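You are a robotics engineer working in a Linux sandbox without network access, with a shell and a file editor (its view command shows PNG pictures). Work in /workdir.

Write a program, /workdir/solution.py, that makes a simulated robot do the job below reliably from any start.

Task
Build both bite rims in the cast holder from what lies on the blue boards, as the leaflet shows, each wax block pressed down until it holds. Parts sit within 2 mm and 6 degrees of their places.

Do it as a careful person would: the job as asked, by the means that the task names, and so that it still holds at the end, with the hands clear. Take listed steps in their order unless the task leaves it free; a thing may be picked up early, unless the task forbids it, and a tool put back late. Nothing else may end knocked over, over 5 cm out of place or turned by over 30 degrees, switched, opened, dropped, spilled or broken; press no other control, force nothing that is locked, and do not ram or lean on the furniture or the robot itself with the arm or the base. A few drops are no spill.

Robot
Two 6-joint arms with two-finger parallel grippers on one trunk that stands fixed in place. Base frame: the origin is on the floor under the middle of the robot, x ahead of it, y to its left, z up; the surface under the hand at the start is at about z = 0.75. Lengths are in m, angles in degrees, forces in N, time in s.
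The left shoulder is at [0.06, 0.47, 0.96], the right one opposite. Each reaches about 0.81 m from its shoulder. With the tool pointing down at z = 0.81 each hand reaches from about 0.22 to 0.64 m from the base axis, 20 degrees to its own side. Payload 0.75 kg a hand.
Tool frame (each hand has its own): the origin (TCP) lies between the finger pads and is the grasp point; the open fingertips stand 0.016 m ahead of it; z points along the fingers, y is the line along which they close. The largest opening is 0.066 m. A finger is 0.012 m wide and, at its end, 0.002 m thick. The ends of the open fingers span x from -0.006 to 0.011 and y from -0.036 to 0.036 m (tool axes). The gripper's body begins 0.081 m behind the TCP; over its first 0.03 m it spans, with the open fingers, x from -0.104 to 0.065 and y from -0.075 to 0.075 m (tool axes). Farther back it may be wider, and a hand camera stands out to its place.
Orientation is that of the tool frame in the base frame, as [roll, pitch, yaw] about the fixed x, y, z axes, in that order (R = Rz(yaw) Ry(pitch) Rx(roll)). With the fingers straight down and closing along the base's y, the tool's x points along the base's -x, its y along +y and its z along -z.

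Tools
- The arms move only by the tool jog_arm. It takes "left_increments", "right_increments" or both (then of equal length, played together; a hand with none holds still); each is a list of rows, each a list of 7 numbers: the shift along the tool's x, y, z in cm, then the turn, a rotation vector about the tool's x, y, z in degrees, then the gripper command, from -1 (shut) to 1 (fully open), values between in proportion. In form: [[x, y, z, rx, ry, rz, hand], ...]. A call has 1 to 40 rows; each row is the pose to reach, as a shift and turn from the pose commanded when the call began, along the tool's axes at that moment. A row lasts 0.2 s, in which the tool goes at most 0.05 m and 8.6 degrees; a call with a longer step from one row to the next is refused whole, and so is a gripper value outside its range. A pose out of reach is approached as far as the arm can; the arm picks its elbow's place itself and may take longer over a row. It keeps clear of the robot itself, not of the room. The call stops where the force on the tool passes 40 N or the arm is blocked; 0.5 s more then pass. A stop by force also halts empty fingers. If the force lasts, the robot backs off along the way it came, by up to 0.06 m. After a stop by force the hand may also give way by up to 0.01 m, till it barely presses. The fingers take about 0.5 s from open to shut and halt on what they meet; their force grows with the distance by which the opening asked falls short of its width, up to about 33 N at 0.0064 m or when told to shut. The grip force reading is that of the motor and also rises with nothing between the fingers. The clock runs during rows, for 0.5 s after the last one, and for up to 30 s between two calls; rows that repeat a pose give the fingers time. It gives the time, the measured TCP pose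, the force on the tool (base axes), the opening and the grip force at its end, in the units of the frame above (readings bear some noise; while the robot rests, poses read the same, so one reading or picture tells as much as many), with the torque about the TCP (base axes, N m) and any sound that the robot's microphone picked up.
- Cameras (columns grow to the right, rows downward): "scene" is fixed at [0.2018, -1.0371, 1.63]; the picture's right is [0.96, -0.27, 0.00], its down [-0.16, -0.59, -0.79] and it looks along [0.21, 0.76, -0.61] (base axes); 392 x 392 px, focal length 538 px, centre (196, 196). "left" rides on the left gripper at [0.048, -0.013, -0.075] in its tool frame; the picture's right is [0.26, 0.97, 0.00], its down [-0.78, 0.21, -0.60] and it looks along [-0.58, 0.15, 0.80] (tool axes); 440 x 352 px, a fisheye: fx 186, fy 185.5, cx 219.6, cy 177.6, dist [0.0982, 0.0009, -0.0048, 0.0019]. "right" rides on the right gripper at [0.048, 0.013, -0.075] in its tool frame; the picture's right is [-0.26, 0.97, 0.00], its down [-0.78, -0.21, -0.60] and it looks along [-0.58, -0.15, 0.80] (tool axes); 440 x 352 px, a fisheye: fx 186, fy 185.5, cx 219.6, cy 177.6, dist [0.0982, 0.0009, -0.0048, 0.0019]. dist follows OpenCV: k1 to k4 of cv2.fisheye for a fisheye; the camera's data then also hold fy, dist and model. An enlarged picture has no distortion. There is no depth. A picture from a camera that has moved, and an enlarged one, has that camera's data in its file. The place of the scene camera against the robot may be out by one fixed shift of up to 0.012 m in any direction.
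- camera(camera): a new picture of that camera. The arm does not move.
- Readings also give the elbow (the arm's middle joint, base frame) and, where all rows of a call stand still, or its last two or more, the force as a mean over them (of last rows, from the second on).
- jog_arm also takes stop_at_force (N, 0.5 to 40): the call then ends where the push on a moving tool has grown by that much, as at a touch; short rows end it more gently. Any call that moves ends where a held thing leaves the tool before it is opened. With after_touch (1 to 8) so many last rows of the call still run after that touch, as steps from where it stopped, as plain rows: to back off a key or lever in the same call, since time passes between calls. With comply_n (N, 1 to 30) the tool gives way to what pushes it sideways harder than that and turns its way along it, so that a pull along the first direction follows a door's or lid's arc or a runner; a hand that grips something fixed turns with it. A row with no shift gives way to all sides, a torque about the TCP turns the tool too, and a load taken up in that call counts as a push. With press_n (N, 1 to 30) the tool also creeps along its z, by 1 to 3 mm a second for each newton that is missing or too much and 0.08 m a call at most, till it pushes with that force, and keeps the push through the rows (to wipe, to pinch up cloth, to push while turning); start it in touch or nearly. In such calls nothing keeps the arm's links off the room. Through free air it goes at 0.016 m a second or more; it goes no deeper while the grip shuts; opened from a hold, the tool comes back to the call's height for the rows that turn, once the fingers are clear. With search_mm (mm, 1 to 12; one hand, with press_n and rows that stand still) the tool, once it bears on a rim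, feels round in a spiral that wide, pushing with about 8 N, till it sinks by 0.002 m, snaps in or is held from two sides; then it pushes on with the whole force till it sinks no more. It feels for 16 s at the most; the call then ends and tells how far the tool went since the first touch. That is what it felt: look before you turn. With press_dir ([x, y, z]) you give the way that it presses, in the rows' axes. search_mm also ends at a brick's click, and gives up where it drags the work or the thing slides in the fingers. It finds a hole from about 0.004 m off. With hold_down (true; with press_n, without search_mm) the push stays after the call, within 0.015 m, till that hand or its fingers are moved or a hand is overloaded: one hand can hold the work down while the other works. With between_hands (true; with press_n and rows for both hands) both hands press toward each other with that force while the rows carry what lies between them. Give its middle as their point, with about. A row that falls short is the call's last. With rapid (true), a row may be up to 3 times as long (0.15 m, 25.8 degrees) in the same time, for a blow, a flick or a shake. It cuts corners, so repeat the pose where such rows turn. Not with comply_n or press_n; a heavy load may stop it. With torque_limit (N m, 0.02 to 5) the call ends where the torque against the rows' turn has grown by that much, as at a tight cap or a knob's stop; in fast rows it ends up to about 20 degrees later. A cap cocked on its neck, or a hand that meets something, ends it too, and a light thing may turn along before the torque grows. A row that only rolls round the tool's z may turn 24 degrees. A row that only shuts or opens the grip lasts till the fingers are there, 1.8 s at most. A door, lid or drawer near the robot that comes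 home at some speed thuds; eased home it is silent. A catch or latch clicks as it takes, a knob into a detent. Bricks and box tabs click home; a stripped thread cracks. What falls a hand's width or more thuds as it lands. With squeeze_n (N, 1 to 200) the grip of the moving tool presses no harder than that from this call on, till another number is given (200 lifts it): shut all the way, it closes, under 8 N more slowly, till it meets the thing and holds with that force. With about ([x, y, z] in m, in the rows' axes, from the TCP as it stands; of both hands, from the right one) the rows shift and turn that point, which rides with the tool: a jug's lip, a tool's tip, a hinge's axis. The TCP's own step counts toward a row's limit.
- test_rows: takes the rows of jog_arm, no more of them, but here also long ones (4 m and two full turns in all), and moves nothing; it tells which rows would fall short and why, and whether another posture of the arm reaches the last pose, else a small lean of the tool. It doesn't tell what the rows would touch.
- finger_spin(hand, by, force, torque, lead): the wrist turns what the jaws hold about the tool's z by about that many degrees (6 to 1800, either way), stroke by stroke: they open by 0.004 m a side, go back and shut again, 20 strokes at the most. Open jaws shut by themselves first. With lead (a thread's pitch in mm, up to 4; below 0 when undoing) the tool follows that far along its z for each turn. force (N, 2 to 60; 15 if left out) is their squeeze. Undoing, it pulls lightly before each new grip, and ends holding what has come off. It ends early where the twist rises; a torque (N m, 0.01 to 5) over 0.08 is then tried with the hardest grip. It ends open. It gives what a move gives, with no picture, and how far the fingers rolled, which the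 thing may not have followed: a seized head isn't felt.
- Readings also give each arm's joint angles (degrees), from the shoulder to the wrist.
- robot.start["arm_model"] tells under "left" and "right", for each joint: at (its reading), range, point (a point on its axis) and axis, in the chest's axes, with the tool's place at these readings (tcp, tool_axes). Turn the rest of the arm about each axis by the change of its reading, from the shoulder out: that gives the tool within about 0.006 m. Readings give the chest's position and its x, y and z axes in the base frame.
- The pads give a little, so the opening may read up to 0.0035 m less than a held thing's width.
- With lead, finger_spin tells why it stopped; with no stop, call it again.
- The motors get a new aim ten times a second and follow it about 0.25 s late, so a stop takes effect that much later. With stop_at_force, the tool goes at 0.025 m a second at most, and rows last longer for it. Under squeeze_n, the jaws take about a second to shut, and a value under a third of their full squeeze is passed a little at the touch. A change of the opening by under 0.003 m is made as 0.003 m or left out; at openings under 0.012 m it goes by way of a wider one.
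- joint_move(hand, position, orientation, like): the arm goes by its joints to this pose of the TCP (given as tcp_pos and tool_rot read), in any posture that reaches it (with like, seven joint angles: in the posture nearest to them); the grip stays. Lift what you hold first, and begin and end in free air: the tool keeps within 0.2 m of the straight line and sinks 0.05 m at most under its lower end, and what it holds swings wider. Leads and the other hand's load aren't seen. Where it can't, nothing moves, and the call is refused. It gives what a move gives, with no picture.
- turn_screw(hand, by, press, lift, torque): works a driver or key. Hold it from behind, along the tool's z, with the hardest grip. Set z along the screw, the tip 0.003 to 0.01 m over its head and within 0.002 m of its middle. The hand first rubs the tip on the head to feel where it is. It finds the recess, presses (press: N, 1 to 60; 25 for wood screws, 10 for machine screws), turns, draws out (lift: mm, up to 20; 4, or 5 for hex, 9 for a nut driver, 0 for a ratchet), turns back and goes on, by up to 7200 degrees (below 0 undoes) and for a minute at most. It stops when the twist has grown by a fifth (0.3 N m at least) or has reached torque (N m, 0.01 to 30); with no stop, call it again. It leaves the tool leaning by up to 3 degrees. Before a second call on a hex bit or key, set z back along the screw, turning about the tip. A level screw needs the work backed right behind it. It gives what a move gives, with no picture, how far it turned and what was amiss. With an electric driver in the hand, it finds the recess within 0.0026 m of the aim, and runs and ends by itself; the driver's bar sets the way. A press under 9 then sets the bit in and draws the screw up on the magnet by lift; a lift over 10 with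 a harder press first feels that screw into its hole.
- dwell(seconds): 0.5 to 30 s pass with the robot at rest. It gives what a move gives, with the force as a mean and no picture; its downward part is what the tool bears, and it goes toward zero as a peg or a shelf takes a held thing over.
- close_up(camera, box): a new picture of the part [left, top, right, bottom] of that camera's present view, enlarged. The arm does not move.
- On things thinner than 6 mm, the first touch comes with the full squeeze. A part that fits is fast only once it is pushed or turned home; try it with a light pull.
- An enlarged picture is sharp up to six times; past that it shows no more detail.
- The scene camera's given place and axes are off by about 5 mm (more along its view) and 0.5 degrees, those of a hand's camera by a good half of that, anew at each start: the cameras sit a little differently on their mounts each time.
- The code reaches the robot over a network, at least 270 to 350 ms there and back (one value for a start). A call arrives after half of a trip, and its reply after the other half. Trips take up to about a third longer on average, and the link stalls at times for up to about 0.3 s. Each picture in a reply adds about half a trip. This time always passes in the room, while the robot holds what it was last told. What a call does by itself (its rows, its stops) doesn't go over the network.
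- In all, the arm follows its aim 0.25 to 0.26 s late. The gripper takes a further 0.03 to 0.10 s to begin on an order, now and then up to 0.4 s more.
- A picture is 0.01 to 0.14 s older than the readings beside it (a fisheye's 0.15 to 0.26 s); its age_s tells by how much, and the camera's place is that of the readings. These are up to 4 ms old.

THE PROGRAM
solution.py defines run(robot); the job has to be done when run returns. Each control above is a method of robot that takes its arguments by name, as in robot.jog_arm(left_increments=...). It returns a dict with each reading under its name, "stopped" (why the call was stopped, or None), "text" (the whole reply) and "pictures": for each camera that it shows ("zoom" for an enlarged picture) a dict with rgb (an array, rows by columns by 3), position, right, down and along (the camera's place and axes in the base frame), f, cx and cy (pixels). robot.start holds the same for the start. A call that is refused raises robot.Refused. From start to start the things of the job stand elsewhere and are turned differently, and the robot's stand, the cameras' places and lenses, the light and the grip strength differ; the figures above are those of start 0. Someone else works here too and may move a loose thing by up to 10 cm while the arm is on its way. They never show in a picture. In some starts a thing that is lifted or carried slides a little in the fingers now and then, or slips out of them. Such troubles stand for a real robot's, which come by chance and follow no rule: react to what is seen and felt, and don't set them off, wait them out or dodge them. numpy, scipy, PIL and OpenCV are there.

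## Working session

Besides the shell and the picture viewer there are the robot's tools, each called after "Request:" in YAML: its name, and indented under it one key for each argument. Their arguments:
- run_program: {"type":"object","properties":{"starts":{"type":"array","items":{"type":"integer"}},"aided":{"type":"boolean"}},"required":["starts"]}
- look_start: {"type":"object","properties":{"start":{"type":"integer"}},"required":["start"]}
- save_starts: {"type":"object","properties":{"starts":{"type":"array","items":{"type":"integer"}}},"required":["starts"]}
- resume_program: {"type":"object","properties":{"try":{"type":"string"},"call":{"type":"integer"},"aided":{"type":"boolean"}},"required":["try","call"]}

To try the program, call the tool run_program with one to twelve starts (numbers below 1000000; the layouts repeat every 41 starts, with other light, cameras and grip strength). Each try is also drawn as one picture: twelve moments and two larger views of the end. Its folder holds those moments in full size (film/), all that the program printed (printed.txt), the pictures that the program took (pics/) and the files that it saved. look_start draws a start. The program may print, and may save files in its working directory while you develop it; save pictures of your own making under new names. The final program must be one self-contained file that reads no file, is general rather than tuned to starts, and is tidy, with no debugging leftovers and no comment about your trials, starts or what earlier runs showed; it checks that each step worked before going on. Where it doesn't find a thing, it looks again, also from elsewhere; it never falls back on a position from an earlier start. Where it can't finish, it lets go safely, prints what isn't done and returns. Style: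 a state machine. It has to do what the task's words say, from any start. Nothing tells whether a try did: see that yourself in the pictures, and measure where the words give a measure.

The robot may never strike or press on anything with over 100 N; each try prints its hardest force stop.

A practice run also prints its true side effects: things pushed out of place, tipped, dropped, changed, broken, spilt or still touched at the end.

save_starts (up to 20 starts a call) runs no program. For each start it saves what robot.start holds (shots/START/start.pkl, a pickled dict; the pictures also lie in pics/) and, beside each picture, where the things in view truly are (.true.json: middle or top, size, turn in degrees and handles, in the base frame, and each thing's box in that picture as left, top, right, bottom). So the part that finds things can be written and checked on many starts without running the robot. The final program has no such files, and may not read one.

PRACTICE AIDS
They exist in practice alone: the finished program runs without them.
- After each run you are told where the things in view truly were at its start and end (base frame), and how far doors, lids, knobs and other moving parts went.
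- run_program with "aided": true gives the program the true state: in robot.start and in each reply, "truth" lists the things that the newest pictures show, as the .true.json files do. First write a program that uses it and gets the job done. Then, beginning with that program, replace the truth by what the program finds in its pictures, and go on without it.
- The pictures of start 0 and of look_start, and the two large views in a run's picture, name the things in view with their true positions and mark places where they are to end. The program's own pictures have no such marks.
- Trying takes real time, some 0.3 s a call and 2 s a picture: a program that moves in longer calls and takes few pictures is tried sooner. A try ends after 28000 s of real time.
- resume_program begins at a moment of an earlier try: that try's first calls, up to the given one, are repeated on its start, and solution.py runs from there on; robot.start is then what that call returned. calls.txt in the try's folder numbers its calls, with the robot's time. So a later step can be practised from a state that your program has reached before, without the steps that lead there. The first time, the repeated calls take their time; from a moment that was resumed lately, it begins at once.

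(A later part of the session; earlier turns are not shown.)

```bash
cd /workdir; ls; ls dev; wc -l src/*; cp -r src dev/src_v6; ls runs | tail -20
```

```text
__pycache__
dev
pics
runs
shots
solution.py
src
start0
view
aims.py
bars.py
body.npz
body.py
body2.npz
body2.py
body3.py
body4.py
build.sh
built.py
cal.pkl
calls.py
camerr.py
camerr2.py
cmds.py
col.pkl
colour0.py
data.py
ed.py
exp2.py
exp3.py
exp4.py
exp5.py
exp6.py
exp7.py
exp8.py
exp9.py
fake.py
final.py
find.pkl
fine.pkl
fitfingers.py
fitholder.py
fitj.py
fitmodel.py
floors.py
fm.pkl
four.py
grips.py
heldyaw.py
holderviews.pkl
hook.py
hues.py
hv.pkl
hyp.py
hyp2.py
hyp3.py
kin0.py
lab.pkl
label.py
lib0.py
lint.py
look.py
models_p.py
mont.py
moved.py
params.json
plantest.py
plot.py
probe.py
reach.py
rel.py
shapefit.py
shapeopt.py
shapeopt2.py
slips.py
src_v2
src_v3
src_v4
src_v5
t.py
t2.py
tile.py
tilts.py
tr.py
truth.py
vis.py
   11 src/0_head.py
   99 src/a_geometry.py
  109 src/b_mesh.py
  104 src/c_parts.py
   68 src/d_picture.py
  145 src/e_fit.py
  285 src/f_arm.py
  112 src/g_find.py
   52 src/h_calibrate.py
  386 src/i_parts.py
  114 src/j_plan.py
  361 src/k_job.py
 1846 total
020_start46
020_start48
020_start50
020_start51
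020_start56
020_start57
020_start60
020_start82
020_start88
021_start20
021_start21
021_start22
021_start23
021_start24
021_start25
021_start26
021_start27
021_start28
021_start29
021_start30
```

```bash
cd /workdir; cat src/0_head.py src/a_geometry.py src/b_mesh.py src/c_parts.py
```

```text
import collections
import contextlib
import functools
import itertools
import math
from dataclasses import dataclass, field

import cv2
import numpy as np
from scipy.optimize import least_squares

# ------------------------------------------------------------------ geometry

MM = 1e-3
UP = np.array([0.0, 0.0, 1.0])


def rot(axis, degrees):
    """Rotation about x (0), y (1) or z (2)."""
    c, s = math.cos(math.radians(degrees)), math.sin(math.radians(degrees))
    return np.array(([[1, 0, 0], [0, c, -s], [0, s, c]],
                     [[c, 0, s], [0, 1, 0], [-s, 0, c]],
                     [[c, -s, 0], [s, c, 0], [0, 0, 1]])[axis], float)


def pose(position=(0, 0, 0), rotation=None):
    T = np.eye(4)
    T[:3, 3] = position
    if rotation is not None:
        T[:3, :3] = rotation
    return T


def inv(T):
    return pose(-T[:3, :3].T @ T[:3, 3], T[:3, :3].T)


def apply(T, points):
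    return np.asarray(points) @ T[:3, :3].T + T[:3, 3]


def apply_all(poses, points):
    return np.swapaxes(poses[..., :3, :3] @ np.transpose(points) + poses[..., :3, 3:], -1, -2)


def twist(T):
    """Shift and rotation vector (radians) of a pose."""
    return np.r_[T[:3, 3], cv2.Rodrigues(np.ascontiguousarray(T[:3, :3]))[0].ravel()]


def untwist(v):
    return pose(v[:3], cv2.Rodrigues(np.array(v[3:6], float))[0])


def shifted(T, shift):
    return pose(T[:3, 3] + shift, T[:3, :3])


def unit(v):
    return v / np.maximum(np.linalg.norm(v, axis=-1, keepdims=True), 1e-12)


def turned(T, rotation, pivot):
    """A pose turned about a point of the room."""
    return pose(pivot, rotation) @ pose(-pivot) @ T


def squaring(T, direction):
    """The least rotation that brings one of a pose's axes along a direction."""
    along = direction @ T[:3, :3]
    n = abs(along).argmax()
    axis = unit(np.cross(T[:3, n] * np.sign(along[n]), direction))
    return cv2.Rodrigues(axis * math.acos(min(abs(along[n]), 1)))[0]


def yaw_of(T):
    return math.degrees(math.atan2(T[1, 0] - T[0, 1], T[0, 0] + T[1, 1]))


def tilt_of(T):
    return math.degrees(math.acos(np.clip(T[2, 2], -1, 1)))


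def toppled(T):
    return tilt_of(T) > 50


def angle_of(T):
    return math.degrees(math.acos(np.clip((np.trace(T[:3, :3]) - 1) / 2, -1, 1)))


def spread(shift_mm, turn_degrees):
    """Standard deviations of a pose, as a twist."""
    return np.r_[np.ones(3) * shift_mm * MM, np.radians(np.ones(3) * turn_degrees)]


def within(shift_mm, turn_degrees):
    """The covariance of a pose with these standard deviations."""
    return np.diag(spread(shift_mm, turn_degrees) ** 2)


def adjoint(T):
    R, (x, y, z) = T[:3, :3], T[:3, 3]
    return np.block([[R, np.array([[0, -z, y], [z, 0, -x], [-y, x, 0]]) @ R], [np.zeros((3, 3)), R]])


def gap_between(A, B, point):
    """How far a point moves (mm) and how its frame turns (degrees) from pose A to pose B, in the room's axes."""
    return np.r_[(apply(B, point) - apply(A, point)) / MM, np.degrees(twist(B @ inv(A))[3:])]

# ------------------------------------------------------------------ meshes

class Shape:
    """Triangles that can hide things, and points on the edges that a camera can see."""

    SPACING = 2 * MM
    MARGINS = np.array([0, 2, 5])

    def __init__(self):
        self.triangles = np.zeros((0, 3, 3))
        self.ends = np.zeros((0, 2, 3))
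        self.sides = np.zeros((0, 2, 3))
        self.sharp = np.zeros(0, bool)
        self.paint = np.zeros(0, "U8")

    def loft(self, sections, paint, crease=35, ring=False, smooth=False):
        """Adds the solid through these sections (mm). A smooth one has creases only at its ends."""
        sections = np.asarray(sections, float) * MM
        n, k = sections.shape[:2]
        quads = [(i * k + j, i * k + (j + 1) % k, (i + 1) % n * k + (j + 1) % k, (i + 1) % n * k + j)
                 for i in range(n if ring else n - 1) for j in range(k)]
        for j in range(0 if ring else (k - 1) // 2):
            cap = (j, k - 1 - j, k - 2 - j, j + 1)
            quads += [cap, tuple((n - 1) * k + c for c in cap[::-1])]
        faces = np.array([t for a, b, c, d in quads for t in ((a, b, c), (a, c, d)) if len(set(t)) == 3])
        points = sections.reshape(-1, 3)
        if np.linalg.det(points[faces]).sum() < 0:
            faces = faces[:, ::-1]
        corners = points[faces]
        normals = unit(np.cross(corners[:, 1] - corners[:, 0], corners[:, 2] - corners[:, 0]))
        self.triangles = np.r_[self.triangles, corners]
        if paint:
            owner = {(f[i], f[(i + 1) % 3]): m for m, f in enumerate(faces) for i in range(3)}
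            drawn = sorted({tuple(sorted((q[i - 1], q[i]))) for q in quads for i in range(4) if q[i - 1] != q[i]})
            edges = np.array([(a, b, owner[a, b], owner[b, a]) for a, b in drawn])
            sides = normals[edges[:, 2:]]
            sharp = (sides[:, 0] * sides[:, 1]).sum(1) < math.cos(math.radians(crease))
            if smooth:
                sharp &= edges[:, 0] // k == edges[:, 1] // k
            self.add_edges(points[edges[:, :2]], sides, sharp, paint)
        return self

    def disc(self, x, y, z, radius, paint):
        """Adds a painted dot (mm); its rim counts as an outline seen from above."""
        a = np.linspace(0, 2 * np.pi, 25)
        rim = np.c_[x + radius * np.cos(a), y + radius * np.sin(a), z + 0 * a] * MM
        self.add_edges(np.stack([rim[:-1], rim[1:]], 1), np.tile([UP, -UP], (24, 1, 1)), np.zeros(24, bool), paint)
        return self

    @staticmethod
    def joined(pieces):
        """One shape made of others, each given with its pose."""
        whole = Shape()
        for shape, T in pieces:
            whole.triangles = np.r_[whole.triangles, apply(T, shape.triangles)]
            whole.add_edges(apply(T, shape.ends), shape.sides @ T[:3, :3].T, shape.sharp, shape.paint)
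        return whole.done()

    def add_edges(self, ends, sides, sharp, paint):
        self.ends, self.sides = np.r_[self.ends, ends], np.r_[self.sides, sides]
        self.sharp, self.paint = np.r_[self.sharp, sharp], np.r_[self.paint, np.broadcast_to(paint, len(sharp))]

    def done(self, straight=False):
        """Completes the shape. A straight one looks the same from both ends, and easily rolls on its side."""
        self.straight = straight
        run = self.ends[:, 1] - self.ends[:, 0]
        length = np.linalg.norm(run, axis=1)
        count = np.ceil(length / self.SPACING).astype(int)
        self.edge = np.repeat(np.arange(len(count)), count)
        self.share = np.concatenate([(np.arange(c) + 0.5) / c for c in count])
        self.points = self.ends[self.edge, 0] + run[self.edge] * self.share[:, None]
        self.steps = (run / count[:, None])[self.edge]
        self.corners = np.unique(self.triangles.reshape(-1, 3).round(6), axis=0)
        self.low, self.high = self.corners.min(0), self.corners.max(0)
        self.middle = (self.low + self.high) / 2
        return self

    def rolled(self, T, degrees):
        return T @ pose(self.middle, rot(1, degrees)) @ pose(-self.middle)

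    def stood(self, R, spot):
        """The pose with this rotation in which the shape touches the ground with its middle over a spot."""
        return pose(spot - ((self.corners - self.middle) @ R[2]).min() * UP, R) @ pose(-self.middle)

    def laid(self, T, height):
        """The nearest pose in which the shape lies flat at this height."""
        return self.stood(squaring(T, UP) @ T[:3, :3], np.r_[apply(T, self.middle)[:2], height])

    def relief(self):
        """The shape's height over a millimetre grid: as it is, and widened by each of the margins."""
        origin = self.low[:2] - 8 * MM
        columns, rows = np.round((self.high - self.low)[:2] / MM).astype(int) + 17
        cells = origin + np.dstack(np.meshgrid(np.arange(columns), np.arange(rows))) * MM
        heights = np.full((rows, columns), -1, np.float32)
        for a, b, c in self.triangles:
            if np.cross(b - a, c - a)[2] > 1e-9:
                u, v = np.moveaxis((cells - a[:2]) @ np.linalg.inv([(b - a)[:2], (c - a)[:2]]), -1, 0)
                z = np.where((u >= 0) & (v >= 0) & (u + v <= 1), a[2] + u * (b - a)[2] + v * (c - a)[2], -1)
                heights = np.maximum(heights, z.astype(np.float32))
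        discs = [cv2.getStructuringElement(cv2.MORPH_ELLIPSE, (2 * margin + 1,) * 2) for margin in self.MARGINS]
        return origin, np.dstack([cv2.dilate(heights, disc) for disc in discs])

    def touches(self, points):
        """For each set of points in the shape's frame, and each margin: whether any point comes that near."""
        origin, heights = self.relief
        cell = np.clip(np.round((points[..., :2] - origin) / MM).astype(int), 0, np.array(heights.shape[1::-1]) - 1)
        return (points[..., 2:] < heights[cell[..., 1], cell[..., 0]] + 0.5 * MM * self.MARGINS).any(-2)


# ------------------------------------------------------------------ the things of the job
# Sizes are in mm. In each thing's own frame z is up from its underside and the arch's front lies toward -y.

LEG, ARCH_DEPTH, ARCH_ORIGIN, LEG_END = 19.4, 20.6, 0.5, 26
POCKET, POCKET_FLOOR, PLATE_LIFT, PLATE_HEIGHT = 45, 12, 15.4, 9.6
WHOLE_ARCH = np.linspace(0, 180, 19)


def mirrored(half):
    half = np.array(half, float)
    return np.r_[half, half[::-1] * [-1, 1]]


def level(outline, z):
    return np.c_[outline, np.full(len(outline), z)]


def inset(outline, by):
    run = unit(np.roll(outline, -1, 0) - outline)
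    out = np.c_[run[:, 1], -run[:, 0]] * np.sign(cv2.contourArea(outline.astype(np.float32), True))
    before = np.roll(out, 1, 0)
    return outline - by * (out + before) / (1 + (out * before).sum(1, keepdims=True))


def on_arch(angle):
    """A point of the arch's centre line and the outward direction there."""
    c, s = math.cos(math.radians(angle)), math.sin(math.radians(angle))
    return np.array([LEG * c, ARCH_ORIGIN - ARCH_DEPTH * s]), unit(np.array([ARCH_DEPTH * c, -LEG * s]))


def swept(profile, angles, legs=True):
    """Sections of a profile (outward, up) along the arch, and along the legs that join it."""
    stations = [on_arch(angle) for angle in angles]
    if legs and angles[0] == 0:
        stations.insert(0, (np.array([LEG, LEG_END]), stations[0][1]))
    if legs and angles[-1] == 180:
        stations.append((np.array([-LEG, LEG_END]), stations[-1][1]))
    return np.array([[(*(centre + out * r), z) for r, z in profile] for centre, out in stations])


def holder_shape():
    turn = np.radians(np.linspace(0, 90, 5))
    corner = np.c_[79.6 + 7.7 * np.cos(turn), 34.7 + 7.7 * np.sin(turn)]
    plate = mirrored(np.r_[corner[::-1], corner * [1, -1]])
    shape = Shape().loft([level(plate, 0), level(plate, POCKET_FLOOR - 0.2)], "metal", crease=40)
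    wall = mirrored([(26.7, 33), (33, 26.7), (33, 0.6), (28.6, -15.8), (18.3, -27.2), (6.9, -31.8)])
    for x, paint in ((-POCKET, "mint"), (POCKET, "yellow")):
        rim = wall + [x, 0]
        shape.loft([level(rim, 11.8), level(rim, 16), level(inset(rim, 2.6), 16), level(inset(rim, 2.9), 11.8)],
                   "black", crease=180, ring=True)
        shape.disc(x, 3.1, 11.8, 11, paint).disc(x - 16, -36.9, 11.8, 3.8, paint)
    return shape.done()


def cast_shape(paint, teeth):
    base = mirrored([(25, 29), (29, 25), (29, 0.8), (25, -14), (16, -24), (6.1, -28)])
    shape = Shape().loft([level(inset(base, 0.6), 0), level(base, 0.6), level(base, 13)], paint, crease=50)
    shape.loft(swept(mirrored([(8.7, 10), (3.7, 21.5), (2.5, 22.6)]), WHOLE_ARCH), paint, smooth=True)
    if teeth:
        shape.loft(swept(mirrored([(3.5, 20), (4, 28), (1.5, 32)]), np.linspace(43, 137, 7)), None)
    return shape.done()


def baseplate_shape(paint, palate):
    outside = mirrored([(8.6, 0), (6.6, PLATE_HEIGHT - 1), (5.7, PLATE_HEIGHT)])
    channel = np.r_[outside, mirrored([(6.8, 0), (4.9, PLATE_HEIGHT - 2)])[::-1]]
    shape = Shape()
    if palate:
        edge = swept([(-7.6, 0)], WHOLE_ARCH[::3])[:, 0, :2]
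        shape.loft(swept(channel, WHOLE_ARCH), paint, smooth=True).loft([level(edge, 0.6), level(edge, 1.5)], paint)
    else:
        shape.loft(swept(channel, np.linspace(0, 44, 5)), paint, smooth=True)
        shape.loft(swept(channel, np.linspace(136, 180, 5)), paint, smooth=True)
        shape.loft(swept([(-7, 0), (-4.8, 5.9), (-8.2, 5.9), (-9.6, 0)], np.linspace(44, 136, 9)), paint, smooth=True)
    return shape.done()


def curved_shape():
    profile = mirrored([(4.15, 0), (5.03, 1.5), (5.03, 11.1), (4.28, 12)])
    return Shape().loft(swept(profile, WHOLE_ARCH, legs=False), "red", crease=45).done()


def bar_shape(paint, length):
    outline = mirrored([(5.05, length / 2), (5.05, -length / 2)])
    face = inset(outline, 0.8)
    sections = [level(face, 0), level(outline, 0.8), level(outline, 11.2), level(face, 12)]
    return Shape().loft(sections, paint, crease=40).done(straight=True)


@functools.lru_cache(maxsize=None)
def fingers_shape(opening):
    """Both fingers in the tool's frame, this many mm apart."""
    shape, turn = Shape(), np.radians(np.arange(0, 360, 30))
    for side in (1, -1):
        tip = [(-1.5, 0.2, 16.3), (8.2, 0.2, 16.3), (8.2, 1.5, 16.3), (-1.5, 1.5, 16.3)]
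        root = [(-27.7, 7.3, -58), (23.7, 7.3, -58), (23.7, 32.1, -58), (-27.7, 22, -58)]
        knuckle = [np.c_[22.3 + 5.6 * np.sin(turn), y + 0 * turn, -49.5 + 5.6 * np.cos(turn)] for y in (7.3, 25.1)]
        for sections, paint in (([tip, root], "black"), (knuckle, None)):
            shape.loft((np.array(sections) + [0, opening / 2, 0]) * [1, side, 1], paint, crease=180)
    return shape.done()


HOLDER = holder_shape()
```

```bash
cd /workdir; cat src/i_parts.py src/j_plan.py
```

```text
# ------------------------------------------------------------------ the parts and how to hold them

SLIGHT_LEANS, UPRIGHT_LEANS, ALL_LEANS = range(-24, 25, 12), range(-56, 57, 8), range(-176, 180, 8)
ROLLED, OVERTURNED = [rot(1, 90), rot(1, -90), rot(1, 180)], [rot(0, -75), rot(0, 180)]


@dataclass(eq=False)
class Grip:
    """The tool's pose in a part's frame, and the part's width between the fingers."""
    T: np.ndarray
    width: float
    cost: float


def grips_at(x, y, z, direction, width, cost=0.0, leans=UPRIGHT_LEANS):
    """Grips that close along a direction (degrees from x) at many leans, reaching down to z at x, y (mm)."""
    grips = []
    for turn, lean in itertools.product((90, 270), leans):
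        R = rot(2, direction + turn) @ rot(1, lean) @ DOWN
        tip = np.array([x, y, z], float)
        if leans is not ALL_LEANS:
            corner = 4.85 * abs(R[2, 0])
            tip += corner * UP + (4.5 - corner) * R[:, 2] / -R[2, 2] * [1, 1, 0]
        grips.append(Grip(pose(tip * MM - R @ TIP, R), width * MM, cost))
    return grips


def arch_grips(angles, z, width, cost):
    """Grips that pinch the arch at these angles along it."""
    stations = [(*on_arch(angle), cost + ((angle - 90) / 38) ** 2) for angle in angles]
    return [grip for point, out, extra in stations
            for grip in grips_at(*point, z, math.degrees(math.atan2(out[1], out[0])), width, extra)]


@dataclass(eq=False)
class Part:
    """A thing of the job. It belongs at `seat` on its base, and is lowered there by way of the heights `hovers`.

    `T` is its pose in the room, and `offset` that on its base once it is in place. In the fingers it tends to tilt by
    `wobble` degrees. Wax that is `askew` may be tilted by an unknown angle, and is laid flat before it is put on.
    A toppled part is righted with the `rolling_grips`."""
    name: str
    shape: Shape
    base: "Part" = None
    seat: np.ndarray = None
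    grips: list = ()
    hovers: tuple = ()
    wax: bool = False
    rolling_grips: list = ()
    squeeze: float = FULL_SQUEEZE
    wobble: float = 0.8
    T: np.ndarray = None
    offset: np.ndarray = None
    askew: bool = False
    fell: bool = False
    stagings: int = 0
    suspicion: int = 0
    mishaps: collections.Counter = field(default_factory=collections.Counter)

    def nominal(self):
        """Its place in the holder's frame."""
        return np.eye(4) if self.base is None else self.base.nominal() @ self.seat

    def corners(self):
        return apply(self.T, self.shape.corners)

    def middle(self):
        return apply(self.T, self.shape.middle)

    def twins(self, T):
        """The poses that look the same as this one."""
        return [T @ pose(rotation=rot(2, turn)) for turn in ((0, 180) if self.shape.straight else (0,))]


def leaflet(holder):
    """The parts in the order in which they are put on."""
    def at(x, y, z):
        return pose(np.array([x, y, z]) * MM)

    def cast(name, shape, x):
        grips = grips_at(0, 8, 6.5, 0, 58) + grips_at(0, 0.5, 6.5, 90, 57, 1.5)
        return Part(name, shape, holder, at(x, 0, POCKET_FLOOR), grips, (7,),
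                    rolling_grips=grips_at(0, 8, 6.5, 0, 58, 1, ALL_LEANS))

    def baseplate(name, shape, base, pinches, hovers):
        grips = grips_at(0, 8, 3, 0, 55) + arch_grips(pinches, 3.3, 15.5, 12)
        return Part(name, shape, base, at(0, 0, PLATE_LIFT), grips, hovers,
                    rolling_grips=grips_at(0, 6, 3.5, 0, 55.5, 1, ALL_LEANS), squeeze=12, wobble=2.5)

    def bars(paint, length, base, hovers):
        shape, grips = bar_shape(paint, length), grips_at(0, 0, 3.5, 0, 10) + grips_at(0, 0, 3.5, 90, length, 1.5)
        for y, z, cost in ((-7, 3.5, 3), (7, 3.5, 3), (0, 8.8, 7)):
            grips += grips_at(0, y, z, 0, 10, cost, SLIGHT_LEANS)
        grips += grips_at(0, 0, 8.8, 90, length, 8, SLIGHT_LEANS)
        return [Part(f"{which} {paint} block", shape, base, at(x, LEG_END - length / 2, PLATE_HEIGHT), grips, hovers,
                     wax=True, rolling_grips=grips_at(0, 0, 6, 90, length, 1.5, ALL_LEANS))
                for which, x in (("first", -LEG), ("second", LEG))]

    mint = cast("mint cast", cast_shape("mint", False), -POCKET)
    yellow = cast("yellow cast", cast_shape("yellow", True), POCKET)
    upper = baseplate("upper baseplate", baseplate_shape("magenta", True), mint, (30, 60, 90, 120, 150), (9,))
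    lower = baseplate("lower baseplate", baseplate_shape("brown", False), yellow, (22, 158), (19, 8))
    curved = Part("curved block", curved_shape(), upper, at(0, 0, PLATE_HEIGHT),
                  arch_grips((30, 50, 70, 90, 110, 130, 150), 3.5, 10.5, 0), (3,),
                  wax=True, rolling_grips=grips_at(0, -6, 6, 0, 48.3, 3, ALL_LEANS), wobble=2.5)
    return [mint, upper, curved, *bars("red", 24, upper, (15, 3)), yellow, lower, *bars("pink", 29.2, lower, (3,))]


# ------------------------------------------------------------------ what is where

CONVINCING = {"mint": 0.3, "yellow": 0.3, "magenta": 0.3, "brown": 0.3, "red": 0.4, "pink": 0.28}


def around(point, half):
    return point + half * np.array([(1, 1, 0), (1, -1, 0), (-1, 1, 0), (-1, -1, 0)])


def levelled(T, height):
    return pose([T[0, 3], T[1, 3], height], rot(2, yaw_of(T)))


def widened(image, cells):
    return cv2.dilate(image, np.ones((2 * cells + 1,) * 2))


class Prior:
    """A pose that a part may have, within so many mm and degrees about a pivot (room axes).

    It has to fit better than others by its handicap."""

    def __init__(self, T, pivot, shift, turn, handicap=0.0, askew=False):
        A = adjoint(inv(T) @ pose(pivot))
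        self.T, self.doubt, self.handicap, self.askew = T, A @ within(shift, turn) @ A.T, handicap, askew


class Floor:
    """A map of where the pictures showed bare bench or bare board."""

    ORIGIN, CELL, SIZE = np.array([0.14, -0.7]), 2 * MM, (350, 700)

    def __init__(self):
        self.cells = self.ORIGIN + np.moveaxis(np.indices(self.SIZE), 0, -1) * self.CELL
        self.votes, self.weight = np.zeros((2, *self.SIZE)), np.full((2, *self.SIZE), 1e-9)
        self.accounted = np.zeros(self.SIZE, np.uint8)
        self.update()

    def add(self, picture, blinds):
        covered = widened(silhouette(picture, blinds), 4)
        for n, (height, paint) in enumerate(((0, "bench"), (BOARD, "blue"))):
            points = apply(inv(picture.T), np.dstack([self.cells, np.full(self.SIZE, TABLE + height)]))
            free = cv2.remap(covered, picture.project(points).astype(np.float32), None, cv2.INTER_NEAREST) == 0
            weight = picture.shows(points) * free * np.linalg.norm(points, axis=2) ** -6
            self.votes[n] += weight * likeness(picture.sample(points), paint)
            self.weight[n] += weight
        self.update()

    def account_for(self, thing):
        """Counts the ground that a known thing hides as bare."""
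        self.accounted |= widened(self.footprints([thing]), 7)
        self.update()

    def update(self):
        bench, blue = (self.votes / self.weight > 0.4).astype(np.uint8)
        blue, boards = cv2.morphologyEx(blue, cv2.MORPH_OPEN, np.ones((9, 9))), np.zeros_like(blue)
        for patch in cv2.findContours(blue, cv2.RETR_EXTERNAL, cv2.CHAIN_APPROX_SIMPLE)[0]:
            if cv2.contourArea(patch) * self.CELL ** 2 > 0.008:
                cv2.fillConvexPoly(boards, cv2.boxPoints(cv2.minAreaRect(patch)).round().astype(np.int32), 1)
        front = boards.any(1).argmax()
        bench, blue = (bench | self.accounted) & ~boards, (blue | self.accounted) & boards
        bulky = 1 - cv2.morphologyEx(bench | boards, cv2.MORPH_CLOSE, np.ones((33, 33)))
        bulky[:front + 60], bench[:front] = 0, 0
        self.heights = TABLE + BOARD * boards
        self.room, self.from_boards = self.depth(bench) + self.depth(blue), self.depth(1 - boards)
        self.from_clutter = self.depth(1 - bulky)

    def depth(self, mask):
        """How far each cell lies inside a mask."""
        return self.CELL * cv2.distanceTransform(mask, cv2.DIST_L2, 5)

    def at(self, points):
        cell = np.clip(np.round((points[..., :2] - self.ORIGIN) / self.CELL).astype(int), 0, np.array(self.SIZE) - 1)
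        return cell[..., 0], cell[..., 1]

    def under(self, point):
        """The height at which a thing rests that has its weight over this point."""
        return self.heights[self.at(around(point, 2 * MM))].max()

    def headroom(self, points):
        """How low a loaded hand may pass over these points."""
        return np.interp(self.from_clutter[self.at(points)], [0.07, 0.12], [CRUISE, CARRY])

    def footprints(self, things):
        mask = np.zeros(self.SIZE, np.uint8)
        for thing in things:
            cv2.fillConvexPoly(mask, cv2.convexHull(np.c_[self.at(thing.corners())[::-1]].astype(np.int32)), 1)
        return mask

    def skyline(self, things):
        """The heights of the bench with these things on it, and a margin around each."""
        tops = [self.footprints([thing]) * thing.corners()[:, 2].max() for thing in things]
        return widened(np.max([self.heights, *tops], axis=0), 6)

    def spots(self):
        """Bare places on and near the boards."""
        chosen = np.zeros(self.SIZE, bool)
        chosen[::5, ::5] = True
        chosen &= (self.room > 8 * MM) & (self.from_boards < 0.14) & (self.from_clutter > 0.04)
        return np.c_[self.cells[chosen], self.heights[chosen]]


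class Bench:
    """All that is known of where things are."""

    def __init__(self):
        self.holder = Part("cast holder", HOLDER)
        self.parts = leaflet(self.holder)
        self.floor = Floor()
        self.letdowns = []

    def known(self):
        """The things whose poses are known. Wax that holds counts as a piece of its base."""
        return [thing for thing in (self.holder, *self.parts)
                if thing.T is not None and not (thing.wax and thing.offset is not None)]

    def built(self):
        return [part for part in self.parts if part.offset is not None]

    def riders(self, thing):
        return [part for part in self.built() if part.base is thing]

    def assembly(self):
        """The holder and all that is built on it, as one shape."""
        return Shape.joined((thing.shape, inv(self.holder.T) @ thing.T) for thing in self.known()
                            if thing is self.holder or thing.offset is not None)

    def outmost(self, point):
        """How far out the hand may go at a point without meeting what stands at the back of the bench."""
        return max(SURELY_FREE, point[0] + 0.06, 0 if self.holder.T is None else self.holder.T[0, 3] + 0.12)

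    def move(self, thing, T):
        thing.T = T
        for part in self.riders(thing):
            self.move(part, T @ part.offset)

    def fix(self, part):
        """Records a part as sitting on its base. The snap centres wax on its seat and makes it one with the base."""
        part.offset = levelled(inv(part.base.T) @ part.T, part.seat[2, 3])
        if part.wax:
            part.offset = turned(part.seat, part.offset[:3, :3], apply(part.seat, part.shape.middle))
            part.base.shape = Shape.joined([(part.base.shape, np.eye(4)), (part.shape, part.offset)])
        self.move(part, part.base.T @ part.offset)

    def unfix(self, part):
        """Records a part as loose again. Wax that holds stays on it."""
        part.offset = None
        for rider in self.riders(part):
            if not rider.wax:
                self.unfix(rider)

    def place_of(self, part):
        """Where a part belongs: midway between its place on its base and its place on the holder."""
        on_base = part.base.T @ part.seat
        half = twist(inv(on_base) @ self.holder.T @ part.nominal()) * [0.5, 0.5, 0, 0, 0, 0.5]
        return on_base @ untwist(half)

    def miss(self, part):
        """How far a part is from its place: across and up (mm), and turned (degrees)."""
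        gap = min((gap_between(np.eye(4), inv(self.place_of(part)) @ T, part.shape.middle) for T in part.twins(part.T)),
                  key=lambda gap: abs(gap[3:]).sum())
        return np.linalg.norm(gap[:2]), gap[2], np.linalg.norm(gap[3:])

    def in_place(self, part, slack=1.0):
        return (np.array(self.miss(part)) < slack * np.array([1.7, 2.2, 4.5])).all()

    def other_stances(self, part):
        """How else a part may lie: one stood on end may have fallen flat, and one that was dropped may be upside down.

        A straight block may be on its side instead of upright, or the reverse. Its top and bottom look alike;
        on its side it is taken to have rolled off a board."""
        def likelihood(T):
            return round(T[2, 2]) + self.floor.from_boards[self.floor.at(part.middle() + 0.015 * T[:3, 2])]

        shape, heel = part.shape, pose([0, part.shape.high[1], 0])
        if shape.straight:
            return [max((shape.rolled(part.T, roll) for roll in (90, -90)), key=likelihood)]
        if abs(part.T[2, 2]) < 0.5:
            return [levelled(part.T @ heel, self.floor.under(part.middle())) @ inv(heel)]
        return [shape.rolled(part.T, 180)] if part.fell and not part.wax else []

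    def lying(self, part, any_stance=True):
        """Priors for a loose part about where it was: flat on the bench or board, or else tilted."""
        if part.base.T is not None and self.miss(part)[0] < 12 and not toppled(part.T):
            return self.seated(part)
        on_edge, priors = np.ptp(self.floor.heights[self.floor.at(part.corners())]) > 0, []
        for n, T in enumerate([part.T] + (self.other_stances(part) if any_stance else [])):
            middle = apply(T, part.shape.middle)
            flat = part.shape.laid(T, self.floor.under(middle))
            handicap = 0.02 * n + 0.13 * (T[2, 2] < -0.5 and not part.wax)
            priors += [Prior(flat, middle, [4, 4, 1.3], [0.4, 0.4, 6], handicap, on_edge),
                       Prior(T, middle, 4, [12, 12, 6], handicap + (0.06 if on_edge else 0.14), True)]
        return priors

    def seated(self, part):
        """Priors for a part that was let go on its base: down in its place, or else caught or perched on something."""
        flat, middle = part.base.T @ levelled(inv(part.base.T) @ part.T, part.seat[2, 3]), part.middle()
        return [Prior(flat, middle, [1.5, 1.5, 1], [0.4, 0.4, 3]),
                *(Prior(T, middle, 3, 6, 0.07) for T in (part.T, shifted(flat, 7 * MM * UP)))]

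    def track(self, arm, picture, part, prior, widths, at_holder):
        """Fits a part from a prior, and if asked what it is to sit on. Returns the fitted bodies."""
        eye, holder, base = inv(picture.T), self.holder, part.base
        bodies = {thing: Body(thing.shape, eye @ thing.T, fixed=True) for thing in self.known()
                  if np.linalg.norm(thing.middle() - part.middle()) < 0.15 or thing is holder or thing is base}
        bodies[part].T = eye @ prior.T
        links = [Link(None, bodies[part], bodies[part].T, prior.doubt)]
        if at_holder:
            links.append(Link(None, bodies[holder], bodies[holder].T, within([3, 3, 0.7], [0.2, 0.2, 2])))
            if base is not holder:
                links.append(Link(bodies[holder], bodies[base], inv(holder.T) @ base.T,
                                  within([0.7, 0.7, 0.15], [0.2, 0.2, 1.2])))
        for link in links:
            link.body.fixed = False
        fit([picture], [arm.fingers(), *bodies.values()], links, widths)
        return {thing: body for thing, body in bodies.items() if not body.fixed}

    def observe(self, arm, part, priors, widths, at_holder):
        """Takes a picture of a part and corrects its pose, and those of its base and the holder if asked."""
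        holder, base, focus = self.holder, part.base, part.corners()
        self.move(holder, levelled(holder.T, TABLE))
        if at_holder:
            focus = np.r_[focus, around(apply(holder.T, [np.sign(part.nominal()[0, 3]) * POCKET * MM, 0, 0.015]), 0.03)]
        picture = arm.close_up(focus)
        fits = {prior: self.track(arm, picture, part, prior, widths, at_holder) for prior in priors}
        most = max(bodies[part].seen for bodies in fits.values()) + MM
        prior = max(fits, key=lambda p: fits[p][part].merit - p.handicap - ramp(fits[p][part].seen / most, 0.5, 0))
        bodies = fits[prior]
        for thing, least in ((holder, 0.35), (base, 0.22)):
            if thing in bodies and bodies[thing].seen > 0.05 and bodies[thing].score < least:
                raise Upset(f"the {thing.name} is not where it was expected")
        if bodies[part].score < 0.38:
            raise Lost(f"the {part.name} is not where it was expected")
        if at_holder:
            self.move(holder, picture.T @ bodies[holder].T)
            if base is not holder:
                base.T = picture.T @ bodies[base].T
                self.fix(base)
        self.move(part, picture.T @ bodies[part].T)
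        part.askew = part.wax and prior.askew

    def scan(self, arm, centre, shapes, heights=(TABLE,)):
        """Searches the bench about a point for loose parts of these shapes. Returns (rating, shape, pose) of each."""
        overview, finds = arm.close_up(around(centre, 0.12)), []
        self.floor.add(overview, arm.fingers())
        for shape, height in itertools.product(shapes, heights):
            enough, middle = CONVINCING[shape.paint[0]], np.r_[centre[:2], height + shape.middle[2] + 3 * MM]
            for rating, T in sight_part(shape, arm, overview, middle, 0.13):
                spot = apply(T, shape.middle)
                if rating > 0.6 * enough and not self.taken(spot, shape):
                    finds += [(rating, shape, T) for rating, T in
                              sight_part(shape, arm, arm.close_up(around(spot, 0.035)), spot, 0.06) if rating > enough]
        return finds

    def taken(self, spot, shape):
        """Whether a known part of this paint already lies at a spot."""
        return any(part.shape.paint[0] == shape.paint[0] and
                   part.shape.touches(apply(inv(part.T), [np.r_[spot[:2], part.corners()[:, 2].min()]]))[-1]
                   for part in self.parts if part.T is not None)

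    def assign(self, finds, choosy=False):
        """Gives each missing part the best find of its shape.

        Finds count less far from the boards, and where an earlier one has not stood up to a closer look."""
        def merit(find):
            rating, shape, T = find
            spot = apply(T, shape.middle)
            return (rating - 2 * max(self.floor.from_boards[self.floor.at(spot)] - 0.1, 0)
                    - sum(0.1 for letdown in self.letdowns if np.linalg.norm(letdown - spot) < 0.015))

        for part, find in itertools.product(self.parts, sorted(finds, key=merit, reverse=True)):
            _, shape, T = find
            if part.T is None and shape is part.shape and not self.taken(apply(T, shape.middle), shape):
                if not choosy or merit(find) > CONVINCING[shape.paint[0]]:
                    self.move(part, T)
                    self.floor.account_for(part)


# ------------------------------------------------------------------ planning

@functools.lru_cache(maxsize=None)
def finger_points(opening):
    points = fingers_shape(opening).points
    return points[(points[:, 2] > 0) | (np.arange(len(points)) % 5 == 0)]


class Route:
    """The costs of all ways to bring a part to its place: with one hold, or setting it down to take another."""

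    STAGING_COST, SEAT_WEIGHT = 7, 1.5

    def __init__(self, arms, bench, part):
        self.bench, self.part = bench, part
        self.others = [thing for thing in bench.known() if thing is not part]
        self.skyline = bench.floor.skyline(self.others)
        self.cluttered = (bench.floor.from_clutter < 0.045) & (self.skyline < TABLE + MM)
        self.grounds = np.dstack([bench.floor.heights, widened(bench.floor.heights, 2)])
        self.outmost = bench.outmost(part.middle())
        self.must_stage = part.askew and part.stagings < 5
        grips, stances = part.grips, [np.eye(3)]
        if toppled(part.T):
            grips, stances = grips + part.rolling_grips, stances + (ROLLED if part.shape.straight else OVERTURNED)
        self.holds = list(itertools.product(arms, grips))
        self.stages, crowding = self.find_stages(stances)
        mishaps = 3 * np.array([part.mishaps[hold] for hold in self.holds])
        at_stage = np.array([self.stage_costs(hold) for hold in self.holds]).T
        from_hold = at_seat = self.seat_costs(self.holds).min(0)
        for _ in range(4):
            self.from_stage = (at_stage + from_hold + mishaps).min(1) + crowding + self.STAGING_COST + 2 * part.stagings
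            by_stage = (at_stage + self.from_stage[:, None]).min(0, initial=np.inf)
            from_hold = np.minimum(at_seat, by_stage)
        self.from_hold = mishaps + (by_stage if self.must_stage else from_hold)

    def find_stages(self, stances):
        """Poses in which the part can be set down, the best of each district, and their cost for lack of room."""
        floor, shape, stages, costs = self.bench.floor, self.part.shape, [], []
        spots, gaps = floor.spots(), floor.depth(1 - floor.footprints(self.others))
        districts = spots[:, :2] // (0.04 * math.sqrt(len(stances))) @ [1000, 1]
        for stance, yaw in itertools.product(stances, range(0, 360, 30)):
            T = shape.stood(rot(2, yaw) @ stance, np.zeros(3))
            cells = floor.at(spots[:, None] + apply(T, shape.points[::len(shape.points) // 80]))
            room, gap = floor.room[cells].min(1), gaps[cells].min(1)
            cost = 3 * ramp(gap, 0.03, 0.008) + 3 * ramp(room, 0.014, 0.005)
            cost = cost + np.linalg.norm(spots - self.part.middle(), axis=1)
            order = np.argsort(cost)
            order = order[((room > 5 * MM) & (gap > 6 * MM))[order]]
            best = order[np.unique(districts[order], return_index=True)[1]]
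            stages += [shifted(T, spot) for spot in spots[best]]
            costs += list(cost[best])
        return np.reshape(stages, (-1, 4, 4)), np.array(costs)

    def posture_cost(self, hold, poses):
        """The cost of a hold at one or many poses of the part: for strain, lean, and room for the hand's body."""
        arm, grip = hold
        tools = poses @ grip.T
        lean = np.degrees(np.arctan2(-tools[..., 2, 0], -tools[..., 2, 2]))
        body = apply_all(tools, BODY)
        cells = self.bench.floor.at(body)
        room, clearance = (body[..., 2] - self.skyline[cells]).min(-1), arm.clearance(tools, grip.width + 14 * MM)
        cost = (strain(arm.joints(tools)) + strain(arm.joints(tools + pose(0.04 * UP) - np.eye(4)))) / 2
        cost = cost + grip.cost + ((lean + 6) / 22) ** 2
        cost = cost + 20 * ramp(room, 0.018, 0) ** 2 + 60 * ramp(clearance, 0.014, -0.01) ** 2
        cost = cost + 8 * (self.cluttered[cells] & (body[..., 2] < CRUISE)).any(-1)
        cost = cost + 40 * ramp(body[..., 0].max(-1), self.outmost - 0.01, self.outmost + 0.02)
        possible = (arm.sign * tools[..., 1, 3] > -0.25) & (room > 0) & (clearance > -0.015) & (abs(lean) < 65)
        return np.where(possible, cost, np.inf)

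    def stage_costs(self, hold):
        """The cost of a hold at each stage."""
        tips = apply_all(self.stages @ hold[1].T, fingertips(hold[1].width + 8 * MM))
        cramped = (tips[..., 2] < self.skyline[self.bench.floor.at(tips)]).any(-1)
        return self.posture_cost(hold, self.stages) + 5 * cramped

    def finger_cost(self, grip, T, play):
        """The cost of how near the fingers, opened by `play`, come to the bench and to other things."""
        points = apply(T @ grip.T, finger_points(round(min(grip.width + play, WIDEST) / MM)))
        underside = apply(T, self.part.shape.corners)[:, 2].min()
        ground = min((TABLE, TABLE + BOARD), key=lambda level: abs(level - underside))
        above = (points[:, 2:] - self.grounds[self.bench.floor.at(points)]).min(0)
        return ramp(above + np.clip(ground - underside, -4 * MM, 4 * MM), 1.2 * MM, -2.5 * MM) @ [25, 10] + sum(
            other.shape.touches(apply(inv(other.T), points)) @ [25, 2, 0.5]
            for other in self.others if np.linalg.norm((other.T - T)[:3, 3]) < 0.17)

    def costs(self, holds, T, play):
        """The whole cost of each hold with the part at T."""
        costs = np.array([self.posture_cost(hold, T) for hold in holds])
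        for n in np.flatnonzero(np.isfinite(costs)):
            costs[n] += self.finger_cost(holds[n][1], T, play)
        return costs

    def seat_costs(self, holds):
        """The cost of seating the part with each hold, for each of the poses that its place allows."""
        goals = self.part.twins(self.bench.place_of(self.part))
        return self.SEAT_WEIGHT * np.array([self.costs(holds, T, 7 * MM) for T in goals])

    def best_hold(self, present, loyalty):
        """The arm and grip with which to pick the part up; the present ones are kept if they are nearly as good."""
        costs = self.costs(self.holds, self.part.T, 12 * MM) + self.from_hold
        costs -= [loyalty * (hold == present) for hold in self.holds]
        if not np.isfinite(costs.min()):
            raise Setback(f"no hand can bring the {self.part.name} to its place")
        return self.holds[costs.argmin()]

    def best_stage(self, hold, forced):
        """Where to set the held part down, or None if it is best seated as it is held."""
        costs = np.r_[np.inf if forced or self.must_stage else self.seat_costs([hold]).min(),
                      self.stage_costs(hold) + np.minimum(self.from_stage, 500)]
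        if not np.isfinite(costs.min()):
            return self.part.shape.laid(self.part.T, self.bench.floor.under(self.part.middle()))
        return [None, *self.stages][costs.argmin()]
```

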